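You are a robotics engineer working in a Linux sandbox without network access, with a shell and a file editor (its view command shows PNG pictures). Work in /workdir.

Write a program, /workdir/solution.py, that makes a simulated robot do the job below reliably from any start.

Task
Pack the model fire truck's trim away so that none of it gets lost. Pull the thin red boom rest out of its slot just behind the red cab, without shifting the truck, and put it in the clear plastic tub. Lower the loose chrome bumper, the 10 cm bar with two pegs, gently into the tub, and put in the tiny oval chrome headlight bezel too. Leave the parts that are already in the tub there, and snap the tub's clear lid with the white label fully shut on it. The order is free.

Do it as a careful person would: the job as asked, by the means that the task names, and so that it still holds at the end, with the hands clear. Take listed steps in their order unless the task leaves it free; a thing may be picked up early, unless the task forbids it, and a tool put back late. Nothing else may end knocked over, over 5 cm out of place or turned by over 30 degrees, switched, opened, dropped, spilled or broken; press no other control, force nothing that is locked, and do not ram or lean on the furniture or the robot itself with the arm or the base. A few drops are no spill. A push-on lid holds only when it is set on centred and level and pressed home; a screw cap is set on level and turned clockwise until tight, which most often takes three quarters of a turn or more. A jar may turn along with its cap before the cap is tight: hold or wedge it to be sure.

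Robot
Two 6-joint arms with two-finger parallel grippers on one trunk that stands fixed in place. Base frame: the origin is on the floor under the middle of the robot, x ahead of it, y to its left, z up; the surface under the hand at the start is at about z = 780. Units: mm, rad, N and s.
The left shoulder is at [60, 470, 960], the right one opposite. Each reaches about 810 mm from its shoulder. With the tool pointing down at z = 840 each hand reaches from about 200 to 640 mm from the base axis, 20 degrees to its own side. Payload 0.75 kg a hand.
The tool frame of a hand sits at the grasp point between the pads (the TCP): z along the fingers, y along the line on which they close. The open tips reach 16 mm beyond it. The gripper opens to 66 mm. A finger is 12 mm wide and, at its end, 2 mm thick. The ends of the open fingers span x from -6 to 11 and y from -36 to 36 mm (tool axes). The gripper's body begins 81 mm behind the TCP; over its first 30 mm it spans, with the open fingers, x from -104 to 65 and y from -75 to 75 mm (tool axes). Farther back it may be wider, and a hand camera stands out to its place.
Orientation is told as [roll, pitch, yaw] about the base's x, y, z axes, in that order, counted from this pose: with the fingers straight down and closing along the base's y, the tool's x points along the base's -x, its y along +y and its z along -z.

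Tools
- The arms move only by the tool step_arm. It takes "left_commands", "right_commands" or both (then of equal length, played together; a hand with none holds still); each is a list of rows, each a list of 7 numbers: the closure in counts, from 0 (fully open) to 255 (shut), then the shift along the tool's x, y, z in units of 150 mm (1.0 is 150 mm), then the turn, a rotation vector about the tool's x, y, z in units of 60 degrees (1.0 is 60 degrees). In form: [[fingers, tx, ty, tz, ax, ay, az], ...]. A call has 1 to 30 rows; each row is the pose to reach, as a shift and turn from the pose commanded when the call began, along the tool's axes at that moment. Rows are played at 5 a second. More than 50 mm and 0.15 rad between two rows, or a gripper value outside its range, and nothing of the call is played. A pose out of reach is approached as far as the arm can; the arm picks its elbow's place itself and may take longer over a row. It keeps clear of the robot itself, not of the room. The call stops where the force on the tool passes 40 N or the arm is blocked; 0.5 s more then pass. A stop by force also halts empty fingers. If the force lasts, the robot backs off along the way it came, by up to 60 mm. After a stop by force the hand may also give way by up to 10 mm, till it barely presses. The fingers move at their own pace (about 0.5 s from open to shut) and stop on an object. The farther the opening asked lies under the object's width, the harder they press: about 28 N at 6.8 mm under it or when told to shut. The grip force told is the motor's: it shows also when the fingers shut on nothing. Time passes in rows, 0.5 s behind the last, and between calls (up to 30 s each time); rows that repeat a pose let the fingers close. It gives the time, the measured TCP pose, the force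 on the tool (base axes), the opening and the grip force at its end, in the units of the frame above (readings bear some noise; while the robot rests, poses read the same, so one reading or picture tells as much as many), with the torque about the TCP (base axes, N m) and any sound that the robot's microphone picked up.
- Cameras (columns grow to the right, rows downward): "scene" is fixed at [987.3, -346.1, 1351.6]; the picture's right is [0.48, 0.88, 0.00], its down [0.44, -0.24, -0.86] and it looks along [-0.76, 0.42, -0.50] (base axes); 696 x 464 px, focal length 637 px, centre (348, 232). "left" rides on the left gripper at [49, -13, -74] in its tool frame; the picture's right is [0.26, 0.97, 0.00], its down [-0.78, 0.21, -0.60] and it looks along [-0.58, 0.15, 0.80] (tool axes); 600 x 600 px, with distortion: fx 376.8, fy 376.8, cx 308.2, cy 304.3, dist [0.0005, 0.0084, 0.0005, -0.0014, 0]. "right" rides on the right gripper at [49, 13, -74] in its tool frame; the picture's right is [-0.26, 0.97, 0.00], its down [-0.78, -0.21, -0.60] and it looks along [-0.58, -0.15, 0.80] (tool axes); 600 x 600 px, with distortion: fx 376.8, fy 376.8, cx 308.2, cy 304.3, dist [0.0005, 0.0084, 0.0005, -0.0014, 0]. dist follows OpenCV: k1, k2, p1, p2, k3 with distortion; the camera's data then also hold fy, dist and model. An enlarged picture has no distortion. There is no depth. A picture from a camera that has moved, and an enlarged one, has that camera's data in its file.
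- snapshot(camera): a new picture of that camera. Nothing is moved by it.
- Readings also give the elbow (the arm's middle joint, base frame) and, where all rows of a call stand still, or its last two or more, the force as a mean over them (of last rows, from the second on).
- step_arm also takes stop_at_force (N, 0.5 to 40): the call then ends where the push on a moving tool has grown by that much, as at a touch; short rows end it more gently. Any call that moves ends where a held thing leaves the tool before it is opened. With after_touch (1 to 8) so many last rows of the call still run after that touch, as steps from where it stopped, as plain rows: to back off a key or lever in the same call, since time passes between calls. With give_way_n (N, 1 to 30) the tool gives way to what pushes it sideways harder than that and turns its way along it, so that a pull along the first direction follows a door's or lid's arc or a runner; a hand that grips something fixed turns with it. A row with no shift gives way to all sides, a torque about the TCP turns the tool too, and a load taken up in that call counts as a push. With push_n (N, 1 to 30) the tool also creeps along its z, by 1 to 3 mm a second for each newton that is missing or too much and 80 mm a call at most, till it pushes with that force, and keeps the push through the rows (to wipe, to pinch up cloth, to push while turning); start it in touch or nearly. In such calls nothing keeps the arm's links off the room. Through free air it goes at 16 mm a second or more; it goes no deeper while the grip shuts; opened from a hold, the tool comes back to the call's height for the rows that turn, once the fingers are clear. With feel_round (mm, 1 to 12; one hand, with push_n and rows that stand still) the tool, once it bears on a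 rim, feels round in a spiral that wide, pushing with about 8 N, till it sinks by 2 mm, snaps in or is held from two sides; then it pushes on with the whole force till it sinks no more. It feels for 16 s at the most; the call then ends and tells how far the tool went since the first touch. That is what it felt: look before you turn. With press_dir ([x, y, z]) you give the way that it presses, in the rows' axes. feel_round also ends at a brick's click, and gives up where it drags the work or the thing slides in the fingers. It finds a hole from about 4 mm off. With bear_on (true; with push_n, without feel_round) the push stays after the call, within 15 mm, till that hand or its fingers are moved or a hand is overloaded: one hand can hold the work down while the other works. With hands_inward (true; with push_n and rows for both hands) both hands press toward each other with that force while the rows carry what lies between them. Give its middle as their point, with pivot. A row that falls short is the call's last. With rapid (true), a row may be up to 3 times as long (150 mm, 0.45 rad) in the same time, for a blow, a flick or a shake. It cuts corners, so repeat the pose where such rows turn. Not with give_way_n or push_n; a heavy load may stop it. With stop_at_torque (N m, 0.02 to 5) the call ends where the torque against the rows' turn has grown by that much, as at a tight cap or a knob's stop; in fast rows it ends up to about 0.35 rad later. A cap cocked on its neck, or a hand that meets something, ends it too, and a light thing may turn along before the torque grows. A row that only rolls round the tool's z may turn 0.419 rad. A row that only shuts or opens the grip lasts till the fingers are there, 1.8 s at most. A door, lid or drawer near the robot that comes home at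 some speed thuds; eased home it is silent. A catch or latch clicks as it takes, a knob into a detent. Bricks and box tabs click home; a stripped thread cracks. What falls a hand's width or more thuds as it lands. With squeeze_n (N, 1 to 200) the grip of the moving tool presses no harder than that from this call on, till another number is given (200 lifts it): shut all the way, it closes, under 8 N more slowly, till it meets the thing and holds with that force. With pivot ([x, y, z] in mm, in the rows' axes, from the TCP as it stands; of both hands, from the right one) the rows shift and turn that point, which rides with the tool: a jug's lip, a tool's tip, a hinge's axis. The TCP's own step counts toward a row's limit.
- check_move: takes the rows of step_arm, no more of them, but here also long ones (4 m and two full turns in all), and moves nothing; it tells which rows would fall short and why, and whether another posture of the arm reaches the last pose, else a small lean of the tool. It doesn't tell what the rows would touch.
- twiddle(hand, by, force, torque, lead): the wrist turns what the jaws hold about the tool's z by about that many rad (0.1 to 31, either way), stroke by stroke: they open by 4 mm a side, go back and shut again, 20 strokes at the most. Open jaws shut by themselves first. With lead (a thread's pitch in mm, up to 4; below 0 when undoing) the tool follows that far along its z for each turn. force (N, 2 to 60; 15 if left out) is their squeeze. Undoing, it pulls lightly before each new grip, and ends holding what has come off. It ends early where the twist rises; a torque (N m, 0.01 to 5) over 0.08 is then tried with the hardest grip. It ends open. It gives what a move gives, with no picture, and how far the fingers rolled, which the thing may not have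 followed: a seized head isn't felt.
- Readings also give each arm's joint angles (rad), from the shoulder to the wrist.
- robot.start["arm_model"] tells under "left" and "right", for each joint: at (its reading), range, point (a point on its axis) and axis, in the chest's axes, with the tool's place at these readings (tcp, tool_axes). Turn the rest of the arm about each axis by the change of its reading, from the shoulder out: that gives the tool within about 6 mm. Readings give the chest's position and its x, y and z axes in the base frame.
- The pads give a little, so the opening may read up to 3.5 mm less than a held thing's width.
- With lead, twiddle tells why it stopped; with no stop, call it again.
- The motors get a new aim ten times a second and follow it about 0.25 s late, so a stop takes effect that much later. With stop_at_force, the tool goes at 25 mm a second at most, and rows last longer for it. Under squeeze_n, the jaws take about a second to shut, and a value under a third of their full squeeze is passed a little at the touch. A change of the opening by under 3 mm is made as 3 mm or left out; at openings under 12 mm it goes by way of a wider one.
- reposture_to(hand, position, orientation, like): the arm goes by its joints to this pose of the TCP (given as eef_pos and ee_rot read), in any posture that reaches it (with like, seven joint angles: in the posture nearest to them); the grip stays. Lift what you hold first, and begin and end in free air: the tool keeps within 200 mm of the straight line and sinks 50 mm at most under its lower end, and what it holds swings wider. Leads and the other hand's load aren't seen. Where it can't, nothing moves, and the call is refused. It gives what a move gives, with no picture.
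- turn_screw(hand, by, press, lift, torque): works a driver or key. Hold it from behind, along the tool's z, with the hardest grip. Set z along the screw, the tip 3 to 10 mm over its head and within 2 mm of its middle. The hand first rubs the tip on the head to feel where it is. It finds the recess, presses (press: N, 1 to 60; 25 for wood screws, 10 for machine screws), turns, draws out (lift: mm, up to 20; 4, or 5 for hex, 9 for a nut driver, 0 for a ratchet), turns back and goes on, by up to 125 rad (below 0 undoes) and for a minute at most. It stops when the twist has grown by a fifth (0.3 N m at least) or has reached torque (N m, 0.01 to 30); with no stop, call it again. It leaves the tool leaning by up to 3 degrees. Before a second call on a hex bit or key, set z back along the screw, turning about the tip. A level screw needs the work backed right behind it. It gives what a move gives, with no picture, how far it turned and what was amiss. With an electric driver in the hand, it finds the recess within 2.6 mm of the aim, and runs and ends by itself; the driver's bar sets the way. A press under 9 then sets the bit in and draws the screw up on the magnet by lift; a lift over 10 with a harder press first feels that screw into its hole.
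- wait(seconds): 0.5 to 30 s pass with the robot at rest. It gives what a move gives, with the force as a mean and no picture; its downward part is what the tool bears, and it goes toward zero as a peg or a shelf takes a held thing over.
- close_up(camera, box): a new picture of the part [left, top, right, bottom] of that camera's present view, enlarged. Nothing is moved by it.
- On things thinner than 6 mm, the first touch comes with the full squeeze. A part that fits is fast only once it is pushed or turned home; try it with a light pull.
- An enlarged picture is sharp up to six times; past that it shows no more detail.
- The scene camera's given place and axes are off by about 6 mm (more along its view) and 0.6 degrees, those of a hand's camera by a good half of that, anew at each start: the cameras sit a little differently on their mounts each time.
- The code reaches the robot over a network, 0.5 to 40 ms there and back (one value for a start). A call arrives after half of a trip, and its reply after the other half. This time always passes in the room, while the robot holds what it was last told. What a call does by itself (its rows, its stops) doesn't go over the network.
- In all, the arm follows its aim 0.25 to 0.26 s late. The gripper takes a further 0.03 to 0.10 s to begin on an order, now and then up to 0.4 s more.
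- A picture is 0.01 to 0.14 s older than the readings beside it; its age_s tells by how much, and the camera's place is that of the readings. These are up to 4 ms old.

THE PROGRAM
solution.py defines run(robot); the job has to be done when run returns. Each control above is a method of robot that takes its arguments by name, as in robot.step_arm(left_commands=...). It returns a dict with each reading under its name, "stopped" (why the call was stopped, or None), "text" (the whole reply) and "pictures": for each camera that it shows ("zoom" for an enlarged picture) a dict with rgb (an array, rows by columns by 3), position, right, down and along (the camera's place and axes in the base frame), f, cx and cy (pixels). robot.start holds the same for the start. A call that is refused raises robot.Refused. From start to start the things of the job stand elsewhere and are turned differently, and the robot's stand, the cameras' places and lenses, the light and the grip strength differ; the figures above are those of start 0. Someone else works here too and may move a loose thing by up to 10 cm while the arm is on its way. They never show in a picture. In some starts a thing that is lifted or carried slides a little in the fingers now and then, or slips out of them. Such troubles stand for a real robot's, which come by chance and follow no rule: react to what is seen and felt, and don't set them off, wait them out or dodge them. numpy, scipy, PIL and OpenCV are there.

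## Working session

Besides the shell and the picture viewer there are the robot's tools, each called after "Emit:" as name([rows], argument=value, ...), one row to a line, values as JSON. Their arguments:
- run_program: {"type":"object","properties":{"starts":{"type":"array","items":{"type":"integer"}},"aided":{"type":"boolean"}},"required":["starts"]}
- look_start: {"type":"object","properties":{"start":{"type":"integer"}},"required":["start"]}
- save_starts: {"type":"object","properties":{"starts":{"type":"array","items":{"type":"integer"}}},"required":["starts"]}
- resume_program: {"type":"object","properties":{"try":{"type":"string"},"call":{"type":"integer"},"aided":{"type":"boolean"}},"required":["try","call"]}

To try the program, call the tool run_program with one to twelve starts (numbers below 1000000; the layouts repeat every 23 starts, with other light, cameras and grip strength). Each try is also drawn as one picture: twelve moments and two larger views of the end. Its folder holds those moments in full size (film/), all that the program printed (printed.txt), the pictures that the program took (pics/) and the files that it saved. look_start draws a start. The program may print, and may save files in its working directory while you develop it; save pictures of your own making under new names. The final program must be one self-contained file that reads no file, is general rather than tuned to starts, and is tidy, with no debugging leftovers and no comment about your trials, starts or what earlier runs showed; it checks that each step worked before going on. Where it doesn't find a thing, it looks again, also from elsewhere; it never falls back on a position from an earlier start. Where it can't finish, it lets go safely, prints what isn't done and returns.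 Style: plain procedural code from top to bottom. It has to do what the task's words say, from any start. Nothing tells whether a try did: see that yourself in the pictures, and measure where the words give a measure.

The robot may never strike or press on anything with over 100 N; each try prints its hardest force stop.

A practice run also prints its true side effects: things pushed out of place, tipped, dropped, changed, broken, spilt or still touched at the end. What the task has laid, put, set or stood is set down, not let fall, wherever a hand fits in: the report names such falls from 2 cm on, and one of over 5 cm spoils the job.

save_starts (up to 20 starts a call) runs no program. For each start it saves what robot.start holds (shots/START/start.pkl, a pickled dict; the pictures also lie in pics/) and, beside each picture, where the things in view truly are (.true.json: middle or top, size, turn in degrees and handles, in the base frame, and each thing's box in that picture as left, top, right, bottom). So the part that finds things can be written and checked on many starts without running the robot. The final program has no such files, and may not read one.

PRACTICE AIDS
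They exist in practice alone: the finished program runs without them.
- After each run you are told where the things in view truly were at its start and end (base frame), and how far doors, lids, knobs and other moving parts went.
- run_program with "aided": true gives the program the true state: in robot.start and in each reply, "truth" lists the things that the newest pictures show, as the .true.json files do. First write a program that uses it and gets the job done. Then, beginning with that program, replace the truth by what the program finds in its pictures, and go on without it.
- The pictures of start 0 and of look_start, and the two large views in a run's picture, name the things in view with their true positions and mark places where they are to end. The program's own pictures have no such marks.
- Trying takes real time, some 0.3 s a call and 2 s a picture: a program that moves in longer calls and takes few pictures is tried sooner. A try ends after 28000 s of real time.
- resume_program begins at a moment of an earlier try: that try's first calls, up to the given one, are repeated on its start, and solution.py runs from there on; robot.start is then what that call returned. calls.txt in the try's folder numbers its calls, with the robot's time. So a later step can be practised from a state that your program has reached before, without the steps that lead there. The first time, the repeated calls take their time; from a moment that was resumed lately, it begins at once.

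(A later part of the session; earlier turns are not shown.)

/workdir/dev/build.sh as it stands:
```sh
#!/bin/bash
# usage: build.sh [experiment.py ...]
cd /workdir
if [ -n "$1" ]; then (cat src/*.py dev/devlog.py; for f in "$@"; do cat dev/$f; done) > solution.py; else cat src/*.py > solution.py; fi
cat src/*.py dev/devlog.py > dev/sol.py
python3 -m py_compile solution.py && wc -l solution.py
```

Emit:
run_program(starts=[52,53,54,55,57,58,59,60,62,63], aided=true)

```text
start 52: the program ran to its end; ended at 428 s after 230 calls; force stops 0; side effects: none; picture: runs/034_start52/film.png
truly, at the start (base frame, mm): boom rest middle [638.0, 53.0, 854.0], turned -89.0 degrees; parts tub middle [398.0, 48.0, 805.0], turned -42.0 degrees; chrome bumper middle [387.0, 283.0, 792.0], turned -16.0 degrees; model extinguisher middle [358.0, 29.0, 785.0], turned -46.0 degrees; model extinguisher middle [373.0, 13.0, 785.0], turned -36.0 degrees; roof beacon middle [395.0, 74.0, 786.0], turned -46.0 degrees; tub lid middle [380.0, -150.0, 783.0], turned -90.0 degrees; roof beacon middle [417.0, 51.0, 786.0], turned -46.0 degrees; magnifier head middle [652.0, 268.0, 1254.0], turned to -0.0 degrees (shut -15.0, open 60.0); truck cab middle [637.0, 128.0, 841.0], turned -89.0 degrees; front left wheel middle [595.0, 104.0, 804.0], turned to -0.0 degrees (shut 0.0, open 360.0); model fire truck middle [640.0, -49.0, 824.0], turned -89.0 degrees; rear left wheel middle [608.0, -175.0, 804.0], turned to -0.0 degrees (shut 0.0, open 360.0); clothes peg leg middle [521.0, 590.0, 790.0], turned to -0.0 degrees (shut 0.0, open 14.0); clothes peg middle [520.0, 585.0, 784.0], turned -95.0 degrees; clothes peg leg middle [550.0, 590.0, 790.0], turned to -0.0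 degrees (shut 0.0, open 14.0)
truly, at the end (base frame, mm): boom rest middle [417.0, 24.0, 783.0], turned 141.0 degrees; parts tub middle [397.0, 49.0, 805.0], turned -42.0 degrees; chrome bumper middle [418.0, 79.0, 794.0], turned -102.0 degrees; headlight bezel middle [378.0, 54.0, 783.0], turned -132.0 degrees; clothes peg leg middle [521.0, 590.0, 790.0], turned to -0.0 degrees (shut 0.0, open 14.0); wax tin middle [555.0, -480.0, 787.0], turned -90.0 degrees; clothes peg leg middle [550.0, 590.0, 790.0], turned to -0.0 degrees (shut 0.0, open 14.0); clothes peg middle [550.0, 585.0, 784.0], turned -87.0 degrees; clothes peg leg middle [579.0, 590.0, 790.0], turned to -0.0 degrees (shut 0.0, open 14.0); clothes peg middle [580.0, 585.0, 784.0], turned -79.0 degrees; cement brush middle [545.0, -661.0, 783.0], turned -92.0 degrees; dusting brush middle [507.0, -684.0, 785.0], turned -89.0 degrees; wide paint brush middle [580.0, -662.0, 784.0], turned -86.0 degrees; fine paint brush middle [612.0, -661.0, 783.0], turned -89.0 degrees; mixing cup middle [670.0, -570.0, 801.0], turned -90.0 degrees; magnifier head middle [652.0, 268.0, 1254.0], turned to -0.0 degrees (shut -15.0, open 60.0)
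truly, parts that move: magnifier head turns from -15 (shut) to 60 (open) degrees: -0 at the start, -0 to -0 on the way, -0 at the end; front left wheel turns from 0 (shut) to 360 (open) degrees: -0 at the start, -0.8 to 5.5 on the way, -0.6 at the end; rear left wheel turns from 0 (shut) to 360 (open) degrees: -0 at the start, -0.6 to -0 on the way, -0.6 at the end; clothes peg leg turns from 0 (shut) to 14 (open) degrees: -0 at the start, -0 to -0 on the way, -0 at the end; clothes peg leg turns from 0 (shut) to 14 (open) degrees: -0 at the start, -0 to -0 on the way, -0 at the end; clothes peg leg turns from 0 (shut) to 14 (open) degrees: -0 at the start, -0 to -0 on the way, -0 at the end; clothes peg leg turns from 0 (shut) to 14 (open) degrees: -0 at the start, -0 to -0 on the way, -0 at the end
The trim is in the tub and the lid is shut.
 175   327s       !! stopped stopped in row 6 (right hand): the held thing left the tool; the commanded pose is now the measured one []
 223   411s        !! stopped None ['heard: snap']

start 53: the program ran to its end; ended at 422 s after 220 calls; force stops 0; side effects: none; picture: runs/034_start53/film.png
truly, at the start (base frame, mm): boom rest middle [638.0, 53.0, 854.0], turned -89.0 degrees; parts tub middle [408.0, 41.0, 805.0], turned 110.0 degrees; chrome bumper middle [348.0, 275.0, 792.0], turned 161.0 degrees; headlight bezel middle [422.0, 259.0, 782.0], turned -19.0 degrees; roof beacon middle [390.0, 47.0, 786.0], turned 106.0 degrees; model extinguisher middle [446.0, 60.0, 785.0], turned 116.0 degrees; model extinguisher middle [453.0, 39.0, 785.0], turned 106.0 degrees; roof beacon middle [399.0, 16.0, 786.0], turned 106.0 degrees; truck cab middle [637.0, 128.0, 841.0], turned -89.0 degrees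; front left wheel middle [595.0, 104.0, 804.0], turned to -0.0 degrees (shut 0.0, open 360.0); tub lid middle [380.0, -150.0, 783.0], turned -90.0 degrees; magnifier head middle [652.0, 268.0, 1254.0], turned to -0.0 degrees (shut -15.0, open 60.0); model fire truck middle [640.0, -49.0, 824.0], turned -89.0 degrees; rear left wheel middle [608.0, -175.0, 804.0], turned to -0.0 degrees (shut 0.0, open 360.0)
truly, at the end (base frame, mm): boom rest middle [409.0, 85.0, 783.0], turned -63.0 degrees; parts tub middle [405.0, 45.0, 805.0], turned 110.0 degrees; chrome bumper middle [371.0, 32.0, 794.0], turned 50.0 degrees; headlight bezel middle [422.0, 32.0, 783.0], turned -160.0 degrees; wax tin middle [555.0, -480.0, 787.0], turned -90.0 degrees; cement brush middle [545.0, -661.0, 783.0], turned -92.0 degrees; dusting brush middle [507.0, -684.0, 785.0], turned -89.0 degrees; wide paint brush middle [580.0, -662.0, 784.0], turned -86.0 degrees; fine paint brush middle [612.0, -661.0, 783.0], turned -89.0 degrees; mixing cup middle [670.0, -570.0, 801.0], turned -90.0 degrees; magnifier head middle [652.0, 268.0, 1254.0], turned to -0.0 degrees (shut -15.0, open 60.0)
truly, parts that move: front left wheel turns from 0 (shut) to 360 (open) degrees: -0 at the start, -0 to 7.8 on the way, 5.5 at the end; magnifier head turns from -15 (shut) to 60 (open) degrees: -0 at the start, -0 to -0 on the way, -0 at the end; rear left wheel turns from 0 (shut) to 360 (open) degrees: -0 at the start, -0 to 5.6 on the way, 5.6 at the end; clothes peg leg turns from 0 (shut) to 14 (open) degrees: -0 at the start, -0 to -0 on the way, -0 at the end; clothes peg leg turns from 0 (shut) to 14 (open) degrees: -0 at the start, -0 to -0 on the way, -0 at the end; clothes peg leg turns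 from 0 (shut) to 14 (open) degrees: -0 at the start, -0 to -0 on the way, -0 at the end; front right wheel turns from 0 (shut) to 360 (open) degrees: 5.6 at the start, 5.6 to 5.6 on the way, 5.6 at the end
The trim is in the tub and the lid is shut.
 213   405s        !! stopped None ['heard: snap']

start 54: the program ran to its end; ended at 410 s after 218 calls; force stops 0; side effects: none; picture: runs/034_start54/film.png
truly, at the start (base frame, mm): boom rest middle [638.0, 53.0, 854.0], turned -89.0 degrees; parts tub middle [415.0, 28.0, 805.0], turned 94.0 degrees; chrome bumper middle [338.0, 299.0, 792.0], turned 32.0 degrees; headlight bezel middle [286.0, 122.0, 782.0], turned -151.0 degrees; tub lid middle [380.0, -150.0, 783.0], turned -90.0 degrees; roof beacon middle [400.0, 7.0, 786.0], turned 90.0 degrees; roof beacon middle [400.0, 39.0, 786.0], turned 90.0 degrees; model extinguisher middle [458.0, 14.0, 785.0], turned 90.0 degrees; model extinguisher middle [458.0, 36.0, 785.0], turned 100.0 degrees; rear left wheel middle [608.0, -175.0, 804.0], turned to -0.0 degrees (shut 0.0, open 360.0); magnifier head middle [652.0, 268.0, 1254.0], turned to -0.0 degrees (shut -15.0, open 60.0); truck cab middle [637.0, 128.0, 841.0], turned -89.0 degrees; front left wheel middle [595.0, 104.0, 804.0], turned to -0.0 degrees (shut 0.0, open 360.0); model fire truck middle [640.0, -49.0, 824.0], turned -89.0 degrees
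truly, at the end (base frame, mm): boom rest middle [428.0, 65.0, 783.0], turned -90.0 degrees; parts tub middle [413.0, 30.0, 805.0], turned 94.0 degrees; chrome bumper middle [360.0, 22.0, 794.0], turned -161.0 degrees; headlight bezel middle [426.0, 11.0, 783.0], turned 19.0 degrees; wax tin middle [555.0, -480.0, 787.0], turned -90.0 degrees; cement brush middle [545.0, -661.0, 783.0], turned -92.0 degrees; dusting brush middle [507.0, -684.0, 785.0], turned -89.0 degrees; wide paint brush middle [580.0, -662.0, 784.0], turned -86.0 degrees; fine paint brush middle [612.0, -661.0, 783.0], turned -89.0 degrees; mixing cup middle [670.0, -570.0, 801.0], turned -90.0 degrees
truly, parts that move: rear left wheel turns from 0 (shut) to 360 (open) degrees: -0 at the start, -0 to -0 on the way, 0 at the end; magnifier head turns from -15 (shut) to 60 (open) degrees: -0 at the start, -0 to -0 on the way, -0 at the end; front left wheel turns from 0 (shut) to 360 (open) degrees: -0 at the start, -0.3 to 5.6 on the way, 0 at the end; clothes peg leg turns from 0 (shut) to 14 (open) degrees: -0 at the start, -0 to -0 on the way, -0 at the end; clothes peg leg turns from 0 (shut) to 14 (open) degrees: -0 at the start, -0 to -0 on the way, -0 at the end; clothes peg leg turns from 0 (shut) to 14 (open) degrees: -0 at the start, -0 to -0 on the way, -0 at the end; clothes peg leg turns from 0 (shut) to 14 (open) degrees: -0 at the start, -0 to -0 on the way, -0 at the end
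The trim is in the tub and the lid is shut.
 211   393s        !! stopped None ['heard: snap']

start 55: the program ran to its end; ended at 410 s after 224 calls; force stops 0; side effects: none; picture: runs/034_start55/film.png
truly, at the start (base frame, mm): boom rest middle [638.0, 54.0, 854.0], turned -89.0 degrees; parts tub middle [370.0, 44.0, 805.0], turned -105.0 degrees; chrome bumper middle [302.0, 252.0, 792.0], turned 27.0 degrees; headlight bezel middle [244.0, 168.0, 782.0], turned -113.0 degrees; tub lid middle [380.0, -150.0, 783.0], turned -90.0 degrees; roof beacon middle [381.0, 28.0, 786.0], turned -109.0 degrees; model extinguisher middle [328.0, 50.0, 785.0], turned -99.0 degrees; roof beacon middle [392.0, 59.0, 786.0], turned -109.0 degrees; model extinguisher middle [335.0, 71.0, 785.0], turned -109.0 degrees; rear left wheel middle [608.0, -175.0, 804.0], turned to -0.0 degrees (shut 0.0, open 360.0); model fire truck middle [640.0, -49.0, 824.0], turned -89.0 degrees; truck cab middle [637.0, 128.0, 841.0], turned -89.0 degrees
truly, at the end (base frame, mm): boom rest middle [336.0, 25.0, 783.0], turned -73.0 degrees; parts tub middle [370.0, 49.0, 805.0], turned -105.0 degrees; chrome bumper middle [422.0, 37.0, 794.0], turned 0.0 degrees; headlight bezel middle [365.0, 69.0, 783.0], turned 165.0 degrees; clothes peg leg middle [520.0, 590.0, 790.0], turned to -0.0 degrees (shut 0.0, open 14.0); wax tin middle [555.0, -480.0, 787.0], turned -90.0 degrees; clothes peg middle [520.0, 585.0, 784.0], turned -95.0 degrees; clothes peg leg middle [550.0, 590.0, 790.0], turned to -0.0 degrees (shut 0.0, open 14.0); clothes peg middle [550.0, 585.0, 784.0], turned -87.0 degrees; clothes peg leg middle [579.0, 590.0, 790.0], turned to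 -0.0 degrees (shut 0.0, open 14.0); clothes peg middle [580.0, 585.0, 784.0], turned -79.0 degrees; cement brush middle [545.0, -661.0, 783.0], turned -92.0 degrees; dusting brush middle [507.0, -684.0, 785.0], turned -89.0 degrees; wide paint brush middle [580.0, -662.0, 784.0], turned -86.0 degrees; fine paint brush middle [612.0, -661.0, 783.0], turned -89.0 degrees; mixing cup middle [670.0, -570.0, 801.0], turned -90.0 degrees
truly, parts that move: rear left wheel turns from 0 (shut) to 360 (open) degrees: -0 at the start, -0 to 1.5 on the way, 1.5 at the end; clothes peg leg turns from 0 (shut) to 14 (open) degrees: -0 at the start, -0 to -0 on the way, -0 at the end; clothes peg leg turns from 0 (shut) to 14 (open) degrees: -0 at the start, -0 to -0 on the way, -0 at the end; clothes peg leg turns from 0 (shut) to 14 (open) degrees: -0 at the start, -0 to -0 on the way, -0 at the end; front left wheel turns from 0 (shut) to 360 (open) degrees: -0 at the start, -0 to 5.6 on the way, 1.5 at the end
The trim is in the tub and the lid is shut.
 217   393s        !! stopped None ['heard: snap']

start 57: the program ran to its end; ended at 471 s after 246 calls; force stops 0; side effects: none; picture: runs/034_start57/film.png
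truly, at the start (base frame, mm): boom rest middle [638.0, 53.0, 854.0], turned -89.0 degrees; parts tub middle [390.0, 31.0, 805.0], turned -11.0 degrees; chrome bumper middle [393.0, 240.0, 792.0], turned -103.0 degrees; headlight bezel middle [320.0, 298.0, 782.0], turned 36.0 degrees; model extinguisher middle [366.0, -7.0, 785.0], turned -15.0 degrees; model extinguisher middle [387.0, -12.0, 785.0], turned -5.0 degrees; tub lid middle [380.0, -150.0, 783.0], turned -90.0 degrees; roof beacon middle [374.0, 51.0, 786.0], turned -15.0 degrees; roof beacon middle [405.0, 43.0, 786.0], turned -15.0 degrees; truck cab middle [637.0, 128.0, 841.0], turned -89.0 degrees; model fire truck middle [640.0, -49.0, 824.0], turned -89.0 degrees; rear left wheel middle [608.0, -175.0, 804.0], turned to -0.0 degrees (shut 0.0, open 360.0); magnifier head middle [652.0, 268.0, 1254.0], turned to -0.0 degrees (shut -15.0, open 60.0); mirror head middle [752.0, 130.0, 785.0], turned -90.0 degrees
truly, at the end (base frame, mm): boom rest middle [421.0, 13.0, 783.0], turned 161.0 degrees; parts tub middle [389.0, 29.0, 805.0], turned -11.0 degrees; chrome bumper middle [395.0, 67.0, 794.0], turned -70.0 degrees; headlight bezel middle [368.0, 25.0, 783.0], turned 80.0 degrees; wax tin middle [555.0, -480.0, 787.0], turned -90.0 degrees; cement brush middle [545.0, -661.0, 783.0], turned -92.0 degrees; dusting brush middle [507.0, -684.0, 785.0], turned -89.0 degrees; wide paint brush middle [580.0, -662.0, 784.0], turned -86.0 degrees; fine paint brush middle [612.0, -661.0, 783.0], turned -89.0 degrees; mixing cup middle [670.0, -570.0, 801.0], turned -90.0 degrees; magnifier head middle [652.0, 268.0, 1254.0], turned to -0.0 degrees (shut -15.0, open 60.0)
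truly, parts that move: rear left wheel turns from 0 (shut) to 360 (open) degrees: -0 at the start, -5.6 to -0 on the way, -5.6 at the end; magnifier head turns from -15 (shut) to 60 (open) degrees: -0 at the start, -0 to -0 on the way, -0 at the end; clothes peg leg turns from 0 (shut) to 14 (open) degrees: -0 at the start, -0 to -0 on the way, -0 at the end; clothes peg leg turns from 0 (shut) to 14 (open) degrees: -0 at the start, -0 to -0 on the way, -0 at the end; clothes peg leg turns from 0 (shut) to 14 (open) degrees: -0 at the start, -0 to -0 on the way, -0 at the end; front left wheel turns from 0 (shut) to 360 (open) degrees: -0 at the start, -5.6 to -0 on the way, -5.6 at the end; clothes peg leg turns from 0 (shut) to 14 (open) degrees: -0 at the start, -0 to -0 on the way, -0 at the end; front right wheel turns from 0 (shut) to 360 (open) degrees: -0 at the start, -0 to -0 on the way, -0 at the end
The trim is in the tub and the lid is shut.
 239   454s        !! stopped None ['heard: snap']

start 58: the program ran to its end; ended at 446 s after 235 calls; force stops 0; side effects: none; picture: runs/034_start58/film.png
truly, at the start (base frame, mm): boom rest middle [638.0, 53.0, 854.0], turned -89.0 degrees; parts tub middle [390.0, 19.0, 805.0], turned 73.0 degrees; chrome bumper middle [376.0, 303.0, 792.0], turned -88.0 degrees; headlight bezel middle [354.0, 183.0, 782.0], turned -139.0 degrees; tub lid middle [380.0, -150.0, 783.0], turned -90.0 degrees; roof beacon middle [368.0, 5.0, 786.0], turned 69.0 degrees; model extinguisher middle [425.0, -9.0, 785.0], turned 69.0 degrees; roof beacon middle [379.0, 35.0, 786.0], turned 69.0 degrees; model extinguisher middle [432.0, 12.0, 785.0], turned 79.0 degrees; rear left wheel middle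 [608.0, -175.0, 804.0], turned to -0.0 degrees (shut 0.0, open 360.0); model fire truck middle [640.0, -49.0, 824.0], turned -89.0 degrees; magnifier head middle [652.0, 268.0, 1254.0], turned to -0.0 degrees (shut -15.0, open 60.0); front left wheel middle [595.0, 104.0, 804.0], turned to -0.0 degrees (shut 0.0, open 360.0); truck cab middle [637.0, 128.0, 841.0], turned -89.0 degrees; front right wheel middle [679.0, 106.0, 804.0], turned to -0.0 degrees (shut 0.0, open 360.0)
truly, at the end (base frame, mm): boom rest middle [414.0, 52.0, 783.0], turned -119.0 degrees; parts tub middle [387.0, 23.0, 805.0], turned 73.0 degrees; chrome bumper middle [339.0, 47.0, 794.0], turned 133.0 degrees; headlight bezel middle [392.0, 6.0, 783.0], turned -1.0 degrees; wax tin middle [555.0, -480.0, 787.0], turned -90.0 degrees; cement brush middle [545.0, -661.0, 783.0], turned -92.0 degrees; dusting brush middle [507.0, -684.0, 785.0], turned -89.0 degrees; wide paint brush middle [580.0, -662.0, 784.0], turned -86.0 degrees; fine paint brush middle [612.0, -661.0, 783.0], turned -89.0 degrees; mixing cup middle [670.0, -570.0, 801.0], turned -90.0 degrees; magnifier head middle [652.0, 268.0, 1254.0], turned to -0.0 degrees (shut -15.0, open 60.0)
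truly, parts that move: rear left wheel turns from 0 (shut) to 360 (open) degrees: -0 at the start, -1.6 to -0 on the way, -1.6 at the end; magnifier head turns from -15 (shut) to 60 (open) degrees: -0 at the start, -0 to -0 on the way, -0 at the end; front left wheel turns from 0 (shut) to 360 (open) degrees: -0 at the start, -1.6 to -0 on the way, -1.6 at the end; front right wheel turns from 0 (shut) to 360 (open) degrees: -0 at the start, -1.6 to -0 on the way, -1.6 at the end; clothes peg leg turns from 0 (shut) to 14 (open) degrees: -0 at the start, -0 to -0 on the way, -0 at the end; clothes peg leg turns from 0 (shut) to 14 (open) degrees: -0 at the start, -0 to -0 on the way, -0 at the end; clothes peg leg turns from 0 (shut) to 14 (open) degrees: -0 at the start, -0 to -0 on the way, -0 at the end; clothes peg leg turns from 0 (shut) to 14 (open) degrees: -0 at the start, -0 to -0 on the way, -0 at the end
The trim is in the tub and the lid is shut.
 172   329s       !! stopped stopped in row 5 (right hand): the held thing left the tool; the commanded pose is now the measured one []
 228   429s        !! stopped None ['heard: snap']

start 59: the program ran to its end; ended at 429 s after 222 calls; force stops 0; side effects: none; picture: runs/034_start59/film.png
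truly, at the start (base frame, mm): boom rest middle [638.0, 53.0, 854.0], turned -89.0 degrees; parts tub middle [364.0, 29.0, 805.0], turned -2.0 degrees; chrome bumper middle [331.0, 303.0, 792.0], turned 5.0 degrees; headlight bezel middle [246.0, 59.0, 782.0], turned -100.0 degrees; model extinguisher middle [346.0, -12.0, 785.0], turned -6.0 degrees; model extinguisher middle [368.0, -14.0, 785.0], turned 4.0 degrees; tub lid middle [380.0, -150.0, 783.0], turned -90.0 degrees; roof beacon middle [345.0, 47.0, 786.0], turned -6.0 degrees; roof beacon middle [377.0, 43.0, 786.0], turned -6.0 degrees; rear left wheel middle [608.0, -175.0, 804.0], turned to -0.0 degrees (shut 0.0, open 360.0); model fire truck middle [640.0, -49.0, 824.0], turned -89.0 degrees; front left wheel middle [595.0, 104.0, 804.0], turned to -0.0 degrees (shut 0.0, open 360.0); magnifier head middle [652.0, 268.0, 1254.0], turned to -0.0 degrees (shut -15.0, open 60.0); truck cab middle [637.0, 128.0, 841.0], turned -89.0 degrees
truly, at the end (base frame, mm): boom rest middle [404.0, 10.0, 783.0], turned 171.0 degrees; parts tub middle [368.0, 27.0, 805.0], turned -2.0 degrees; chrome bumper middle [369.0, 81.0, 794.0], turned 103.0 degrees; headlight bezel middle [347.0, 21.0, 783.0], turned 88.0 degrees; clothes peg leg middle [521.0, 590.0, 790.0], turned to -0.0 degrees (shut 0.0, open 14.0); clothes peg middle [520.0, 585.0, 784.0], turned -95.0 degrees; wax tin middle [555.0, -480.0, 787.0], turned -90.0 degrees; clothes peg leg middle [550.0, 590.0, 790.0], turned to -0.0 degrees (shut 0.0, open 14.0); clothes peg middle [550.0, 585.0, 784.0], turned -87.0 degrees; clothes peg leg middle [579.0, 590.0, 790.0], turned to -0.0 degrees (shut 0.0, open 14.0); clothes peg middle [580.0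, 585.0, 784.0], turned -79.0 degrees; cement brush middle [545.0, -661.0, 783.0], turned -92.0 degrees; dusting brush middle [507.0, -684.0, 785.0], turned -89.0 degrees; wide paint brush middle [580.0, -662.0, 784.0], turned -86.0 degrees; fine paint brush middle [612.0, -661.0, 783.0], turned -89.0 degrees; mixing cup middle [670.0, -570.0, 801.0], turned -90.0 degrees
truly, parts that move: rear left wheel turns from 0 (shut) to 360 (open) degrees: -0 at the start, -0 to 1.3 on the way, 1.3 at the end; front left wheel turns from 0 (shut) to 360 (open) degrees: -0 at the start, -0 to 5.6 on the way, 1.3 at the end; magnifier head turns from -15 (shut) to 60 (open) degrees: -0 at the start, -0 to -0 on the way, -0 at the end; clothes peg leg turns from 0 (shut) to 14 (open) degrees: -0 at the start, -0 to -0 on the way, -0 at the end; clothes peg leg turns from 0 (shut) to 14 (open) degrees: -0 at the start, -0 to -0 on the way, -0 at the end; clothes peg leg turns from 0 (shut) to 14 (open) degrees: -0 at the start, -0 to -0 on the way, -0 at the end
The trim is in the tub and the lid is shut.
 215   412s        !! stopped None ['heard: snap']

start 60: the program ran to its end; ended at 412 s after 220 calls; force stops 0; side effects: none; picture: runs/034_start60/film.png
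truly, at the start (base frame, mm): boom rest middle [638.0, 54.0, 854.0], turned -89.0 degrees; parts tub middle [372.0, 47.0, 805.0], turned -140.0 degrees; chrome bumper middle [450.0, 289.0, 792.0], turned -29.0 degrees; headlight bezel middle [300.0, 299.0, 782.0], turned 7.0 degrees; roof beacon middle [372.0, 28.0, 786.0], turned -144.0 degrees; tub lid middle [380.0, -150.0, 783.0], turned -90.0 degrees; model extinguisher middle [340.0, 76.0, 785.0], turned -134.0 degrees; roof beacon middle [398.0, 47.0, 786.0], turned -143.0 degrees; model extinguisher middle [358.0, 90.0, 785.0], turned -144.0 degrees; truck cab middle [637.0, 128.0, 841.0], turned -89.0 degrees; front left wheel middle [595.0, 104.0, 804.0], turned to -0.0 degrees (shut 0.0, open 360.0); rear left wheel middle [608.0, -175.0, 804.0], turned to -0.0 degrees (shut 0.0, open 360.0); model fire truck middle [640.0, -49.0, 824.0], turned -89.0 degrees
truly, at the end (base frame, mm): boom rest middle [339.0, 41.0, 783.0], turned -160.0 degrees; parts tub middle [373.0, 46.0, 805.0], turned -139.0 degrees; chrome bumper middle [410.0, 7.0, 794.0], turned -34.0 degrees; headlight bezel middle [377.0, 63.0, 783.0], turned -34.0 degrees; wax tin middle [555.0, -480.0, 787.0], turned -90.0 degrees; cement brush middle [545.0, -661.0, 783.0], turned -92.0 degrees; dusting brush middle [507.0, -684.0, 785.0], turned -89.0 degrees; wide paint brush middle [580.0, -662.0, 784.0], turned -86.0 degrees; fine paint brush middle [612.0, -661.0, 783.0], turned -89.0 degrees; mixing cup middle [670.0, -570.0, 801.0], turned -90.0 degrees; model extinguisher middle [359.0, 89.0, 785.0], turned -143.0 degrees
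truly, parts that move: front left wheel turns from 0 (shut) to 360 (open) degrees: -0 at the start, -5.6 to 1.7 on the way, -5.6 at the end; rear left wheel turns from 0 (shut) to 360 (open) degrees: -0 at the start, -5.6 to -0 on the way, -5.6 at the end; clothes peg leg turns from 0 (shut) to 14 (open) degrees: -0 at the start, -0 to -0 on the way, -0 at the end; front right wheel turns from 0 (shut) to 360 (open) degrees: -0 at the start, -5.6 to 1.7 on the way, -5.6 at the end; rear right wheel turns from 0 (shut) to 360 (open) degrees: -0 at the start, -5.6 to -0 on the way, -5.6 at the end; clothes peg leg turns from 0 (shut) to 14 (open) degrees: -0 at the start, -0 to -0 on the way, -0 at the end; clothes peg leg turns from 0 (shut) to 14 (open) degrees: -0 at the start, -0 to -0 on the way, -0 at the end; clothes peg leg turns from 0 (shut) to 14 (open) degrees: -0 at the start, -0 to -0 on the way, -0 at the end
The trim is in the tub and the lid is shut.
 213   394s        !! stopped None ['heard: snap']

start 62: the program ran to its end; ended at 425 s after 221 calls; force stops 0; side effects: none; picture: runs/034_start62/film.png
truly, at the start (base frame, mm): boom rest middle [638.0, 53.0, 854.0], turned -89.0 degrees; parts tub middle [401.0, 11.0, 805.0], turned -99.0 degrees; chrome bumper middle [297.0, 230.0, 792.0], turned 147.0 degrees; headlight bezel middle [273.0, 124.0, 782.0], turned -63.0 degrees; tub lid middle [380.0, -150.0, 783.0], turned -90.0 degrees; model extinguisher middle [358.0, 13.0, 785.0], turned -93.0 degrees; roof beacon middle [414.0, -3.0, 786.0], turned -103.0 degrees; model extinguisher middle [363.0, 34.0, 785.0], turned -103.0 degrees; roof beacon middle [421.0, 28.0, 786.0], turned -103.0 degrees; truck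 cab middle [637.0, 128.0, 841.0], turned -89.0 degrees; front left wheel middle [595.0, 104.0, 804.0], turned to -0.0 degrees (shut 0.0, open 360.0); rear left wheel middle [608.0, -175.0, 804.0], turned to -0.0 degrees (shut 0.0, open 360.0); model fire truck middle [640.0, -49.0, 824.0], turned -89.0 degrees
truly, at the end (base frame, mm): boom rest middle [376.0, -20.0, 783.0], turned -115.0 degrees; parts tub middle [399.0, 10.0, 805.0], turned -99.0 degrees; chrome bumper middle [440.0, 6.0, 794.0], turned -158.0 degrees; headlight bezel middle [393.0, 29.0, 783.0], turned -8.0 degrees; wax tin middle [555.0, -480.0, 787.0], turned -90.0 degrees; cement brush middle [545.0, -661.0, 783.0], turned -92.0 degrees; dusting brush middle [507.0, -684.0, 785.0], turned -89.0 degrees; wide paint brush middle [580.0, -662.0, 784.0], turned -86.0 degrees; fine paint brush middle [612.0, -661.0, 783.0], turned -89.0 degrees; mixing cup middle [670.0, -570.0, 801.0], turned -90.0 degrees
truly, parts that move: front left wheel turns from 0 (shut) to 360 (open) degrees: -0 at the start, -1.1 to 5.4 on the way, 5.4 at the end; rear left wheel turns from 0 (shut) to 360 (open) degrees: -0 at the start, -0 to 5.8 on the way, 5.8 at the end; clothes peg leg turns from 0 (shut) to 14 (open) degrees: -0 at the start, -0 to -0 on the way, -0 at the end; clothes peg leg turns from 0 (shut) to 14 (open) degrees: -0 at the start, -0 to -0 on the way, -0 at the end; clothes peg leg turns from 0 (shut) to 14 (open) degrees: -0 at the start, -0 to -0 on the way, -0 at the end; clothes peg leg turns from 0 (shut) to 14 (open) degrees: -0 at the start, -0 to -0 on the way, -0 at the end
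The trim is in the tub and the lid is shut.
 214   407s        !! stopped None ['heard: snap']

start 63: the program ran to its end; ended at 397 s after 218 calls; force stops 0; side effects: none; picture: runs/034_start63/film.png
truly, at the start (base frame, mm): boom rest middle [638.0, 53.0, 854.0], turned -89.0 degrees; parts tub middle [406.0, 29.0, 805.0], turned 109.0 degrees; chrome bumper middle [379.0, 268.0, 792.0], turned 99.0 degrees; headlight bezel middle [351.0, 145.0, 782.0], turned 109.0 degrees; tub lid middle [380.0, -150.0, 783.0], turned -90.0 degrees; roof beacon middle [388.0, 36.0, 786.0], turned 105.0 degrees; roof beacon middle [396.0, 5.0, 786.0], turned 105.0 degrees; model extinguisher middle [445.0, 48.0, 785.0], turned 115.0 degrees; model extinguisher middle [451.0, 26.0, 785.0], turned 105.0 degrees; truck cab middle [637.0, 128.0, 841.0], turned -89.0 degrees; front left wheel middle [595.0, 104.0, 804.0], turned to -0.0 degrees (shut 0.0, open 360.0); magnifier head middle [652.0, 268.0, 1254.0], turned to -0.0 degrees (shut -15.0, open 60.0); front right wheel middle [679.0, 106.0, 804.0], turned to -0.0 degrees (shut 0.0, open 360.0); model fire truck middle [640.0, -49.0, 824.0], turned -89.0 degrees; rear left wheel middle [608.0, -175.0, 804.0], turned to -0.0 degrees (shut 0.0, open 360.0)
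truly, at the end (base frame, mm): boom rest middle [408.0, 74.0, 783.0], turned -82.0 degrees; parts tub middle [402.0, 34.0, 805.0], turned 109.0 degrees; chrome bumper middle [366.0, 19.0, 794.0], turned 49.0 degrees; headlight bezel middle [419.0, 13.0, 783.0], turned 16.0 degrees; clothes peg leg middle [521.0, 590.0, 790.0], turned to -0.0 degrees (shut 0.0, open 14.0); wax tin middle [555.0, -480.0, 787.0], turned -90.0 degrees; clothes peg middle [520.0, 585.0, 784.0], turned -95.0 degrees; clothes peg leg middle [550.0, 590.0, 790.0], turned to -0.0 degrees (shut 0.0, open 14.0); clothes peg middle [550.0, 585.0, 784.0], turned -87.0 degrees; cement brush middle [545.0, -661.0, 783.0], turned -92.0 degrees; dusting brush middle [507.0, -684.0, 785.0], turned -89.0 degrees; wide paint brush middle [580.0, -662.0, 784.0], turned -86.0 degrees; fine paint brush middle [612.0, -661.0, 783.0], turned -89.0 degrees; mixing cup middle [670.0, -570.0, 801.0], turned -90.0 degrees; magnifier head middle [652.0, 268.0, 1254.0], turned to -0.0 degrees (shut -15.0, open 60.0)
truly, parts that move: front left wheel turns from 0 (shut) to 360 (open) degrees: -0 at the start, -0.8 to 5.6 on the way, 5.6 at the end; magnifier head turns from -15 (shut) to 60 (open) degrees: -0 at the start, -0 to -0 on the way, -0 at the end; front right wheel turns from 0 (shut) to 360 (open) degrees: -0 at the start, -0.8 to 5.6 on the way, 5.6 at the end; rear left wheel turns from 0 (shut) to 360 (open) degrees: -0 at the start, -0 to 6 on the way, 6 at the end; clothes peg leg turns from 0 (shut) to 14 (open) degrees: -0 at the start, -0 to -0 on the way, -0 at the end; clothes peg leg turns from 0 (shut) to 14 (open) degrees: -0 at the start, -0 to -0 on the way, -0 at the end; clothes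 peg leg turns from 0 (shut) to 14 (open) degrees: -0 at the start, -0 to -0 on the way, -0 at the end; clothes peg leg turns from 0 (shut) to 14 (open) degrees: -0 at the start, -0 to -0 on the way, -0 at the end
The trim is in the tub and the lid is shut.
 211   380s        !! stopped None ['heard: snap']
```

```bash
cd /workdir; python3 dev/digest.py 034; grep -A14 "left the tool" runs/034_start52/trace.txt | cut -c1-170; grep -A10 "left the tool" runs/034_start58/trace.txt | cut -c1-170
```

```text
034_start52 cal@ ['37'] bot.87 bur.54 bot.89 bel.78
   take lbu:14.0 lbo:2.2 lbe:6.5 rli:7.6 rli:7.6 | afar -++-++-++- | TTTTTT insp TTTT
    SLIP@175 SETF SETT [1.5 1.8 1.6 1.9] P25T [0.3 0.6 0.4 0.7]
034_start53 cal@ ['37'] bot.85 bur.60 bot.88 bel.82
   take lbu:14.0 lbo:2.4 lbe:6.8 rli:7.6 | afar ++++++++++ | TTTTTT insp TTTT
    SURVEY@66 SETT [1.6 2.1 1.9 2.4] P16T [0.4 1.2 0.6 1.4]
034_start54 cal@ ['37'] bot.86 bur.56 bot.87 bel.81
   take lbu:14.0 lbo:2.4 lbe:6.8 rli:7.6 | afar ++-++-+--+ | TTTTTT insp TTTT
    SETT [1.7 2.3 1.6 2.2] P22T [0.4 1.1 0.3 1. ]
034_start55 cal@ ['37'] bot.88 bur.55 bot.88 bel.76 bel.73
   take lbu:14.1 lbo:2.3 lbe:6.5 rli:7.6 | afar ++++++++++ | TTTTTT insp TTTT
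    SETT [4.4 2.9 5.8 4.3] NUDGE [1.1 1.5 1.4 1.8] P16T [0. 0.3 0.2 0.6]
034_start57 cal@ ['37'] bot.85 bur.61 bot.86 bel.81
   take lbu:14.3 lbo:2.7 lbe:6.8 rli:7.8 | afar ++++++++++ | TTTTTT insp TTTT
    SURVEY@66 SETT [5.8 5.3 3.5 3. ] NUDGE [1.8 1.8 1.4 1.4] P13T [0.9 0.8 0.5 0.4]
034_start58 cal@ ['37'] bot.84 bur.65 bot.86 bel.72 bel.82
   take lbu:14.1 lbo:2.6 lbe:6.7 rli:7.8 rli:7.8 | afar ++++++++++ | TTTTTT insp TTTT
    SLIP@172 SETF SETT [4.6 3.9 6. 5.2] NUDGE [1.8 2.4 1.6 2.3] P16T [0.7 1.3 0.4 1.1]
034_start59 cal@ ['37'] bot.86 bur.55 bot.85 bel.73 bel.72
   take lbu:14.4 lbo:2.2 lbe:6.8 rli:7.9 | afar ++++++++++ | TTTTTT insp TTTT
    arr!71 SETT [1.9 2. 1.7 1.7] P16T [0.6 0.7 0.3 0.4]
034_start60 cal@ ['37'] bot.85 bur.52 bur.50 bot.85 bel.80
   take lbu:14.0 lbo:2.3 lbe:6.6 rli:7.5 | afar ++++++++++ | TTTTTT insp TTTT
    arr!113 SETT [3.4 3.5 3.6 3.8] P16T [-0.5 -0.6 -0.3 -0.4]
034_start62 cal@ ['37'] bot.87 bur.63 bot.89 bel.79
   take lbu:14.1 lbo:2.6 lbe:6.7 rli:7.7 | afar ++++++++++ | TTTTTT insp TTTT
    SETT [2.7 3.5 4.5 5.3] NUDGE [1.7 2. 1.6 1.9] P13T [0.5 0.8 0.3 0.6]
034_start63 cal@ ['37'] bot.87 bur.58 bot.86 bel.78 bel.78
   take lbu:14.0 lbo:2.3 lbe:6.8 rli:7.5 | afar ++++++++++ | TTTTTT insp TTTT
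    SETT [0.9 1.1 1.2 1.4] P25T [-0.4 -0.1 -0. 0.2]
 175   327s       !! stopped stopped in row 6 (right hand): the held thing left the tool; the commanded pose is now the measured one []
 175   327s   carry_lid  right -> False 
 175   327s  set_lid_on  right -> False 
 178   333s      TRUTH tub lid [377.0, -155.0, 783.0] -89.0 0
 178   333s   refit_ring  view lid -> True <381.7 -153.6 780.6 y1.3 t0.2>
 178   333s  find_ring  right lid -> view 
 178   333s   best_pinch  -> (right <-19.2 -61.5 19.5 y180.0 t15.0>) 
 186   344s   arrive right <364.6 -216.2 799.3 y-178.6 t14.9> -> True off [ 0.2 -0.8 -0.3] F [-10.  -9.   5.]
 187   346s   take right lid <382.2 -154.2 780.0 y1.4 t0.3> 7.60 -> True tip [ 366.7 -214.9  783.7] open 7.6 F [-7. -6.  4.]
 187   346s  grip_lid  -> right 
 190   353s   carry_lid  right -> True 
 192   357s      TRUTH tub lid [396.0, 51.0, 853.0] -42.0 4
 192   357s   see_lid view <400.2 49.9 852.6 y48.2 t0.2> -> <399.2 53.5 850.0 y48.3 t4.1> <1.6 4.3 70.0 y0.3 t4.1>
 192   357s   refit_ring  view tub -> True <400.8 49.6 780.5 y48.1 t0.0>
 197   364s   arrive right <433.6 -9.3 850.6 y-131.9 t18.8> -> True off [-0.4 -0.4 -2.3] F [-14. -18.   2.]
 172   329s       !! stopped stopped in row 5 (right hand): the held thing left the tool; the commanded pose is now the measured one []
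 172   329s   carry_lid  right -> False 
 172   329s  set_lid_on  right -> False 
 175   336s   refit_ring  view lid -> True <380.3 -151.6 780.4 y0.2 t0.2>
 175   336s  find_ring  right lid -> view 
 175   336s   best_pinch  -> (right <3.0 -61.5 18.0 y180.0 t0.0>) 
 183   348s   arrive right <383.7 -213.5 797.7 y-179.7 t0.4> -> True off [-0.1 -0.6 -0.6] F [-12. -10.   4.]
 184   350s   take right lid <380.3 -152.0 780.0 y0.3 t0.4> 7.60 -> True tip [ 381.  -212.2  782. ] open 7.8 F [-11.  -9.   4.]
 184   350s  grip_lid  -> right 
 187   356s   carry_lid  right -> True 
 189   360s      TRUTH tub lid [392.0, 20.0, 856.0] -107.0 1
```

```bash
cd /workdir; dev/build.sh; wc -l solution.py; grep -n -i -E "open\(|truth|aided|pickle|json|imwrite|devlog|trace|start [0-9]|earlier|trial" solution.py | head -30; python3 -c "import ast;ast.parse(open('solution.py').read());print('ok')"
```

```text
1732 solution.py
1732 solution.py
55:    return axis * np.arctan2(sine, (np.trace(rotation) - 1) / 2) / max(sine, 1e-12)
280:        trials = [nudged(frame, step) for step in steps]
281:        slopes = np.stack([misfit(t) - errors for t in trials], 1) / steps.diagonal()
282:        springs = np.stack([prior(t) - pulls for t in trials], 1) / steps.diagonal()
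333:        def misfit(trial):
334:            return ((to_pixels(view, apply(inverse(trial), points)) - found) * normals).sum(1)[good]
336:        mount, _ = settle_pose(mount, misfit, lambda trial: difference(trial, nominal) / spread, reach / 6)
443:        def misfit(trial):
444:            return ((project(view, apply(trial, points)) - targets) * normals).sum(1)
446:        frame, information = settle_pose(frame, misfit, lambda trial: difference(trial, guess) / spread,
ok
```

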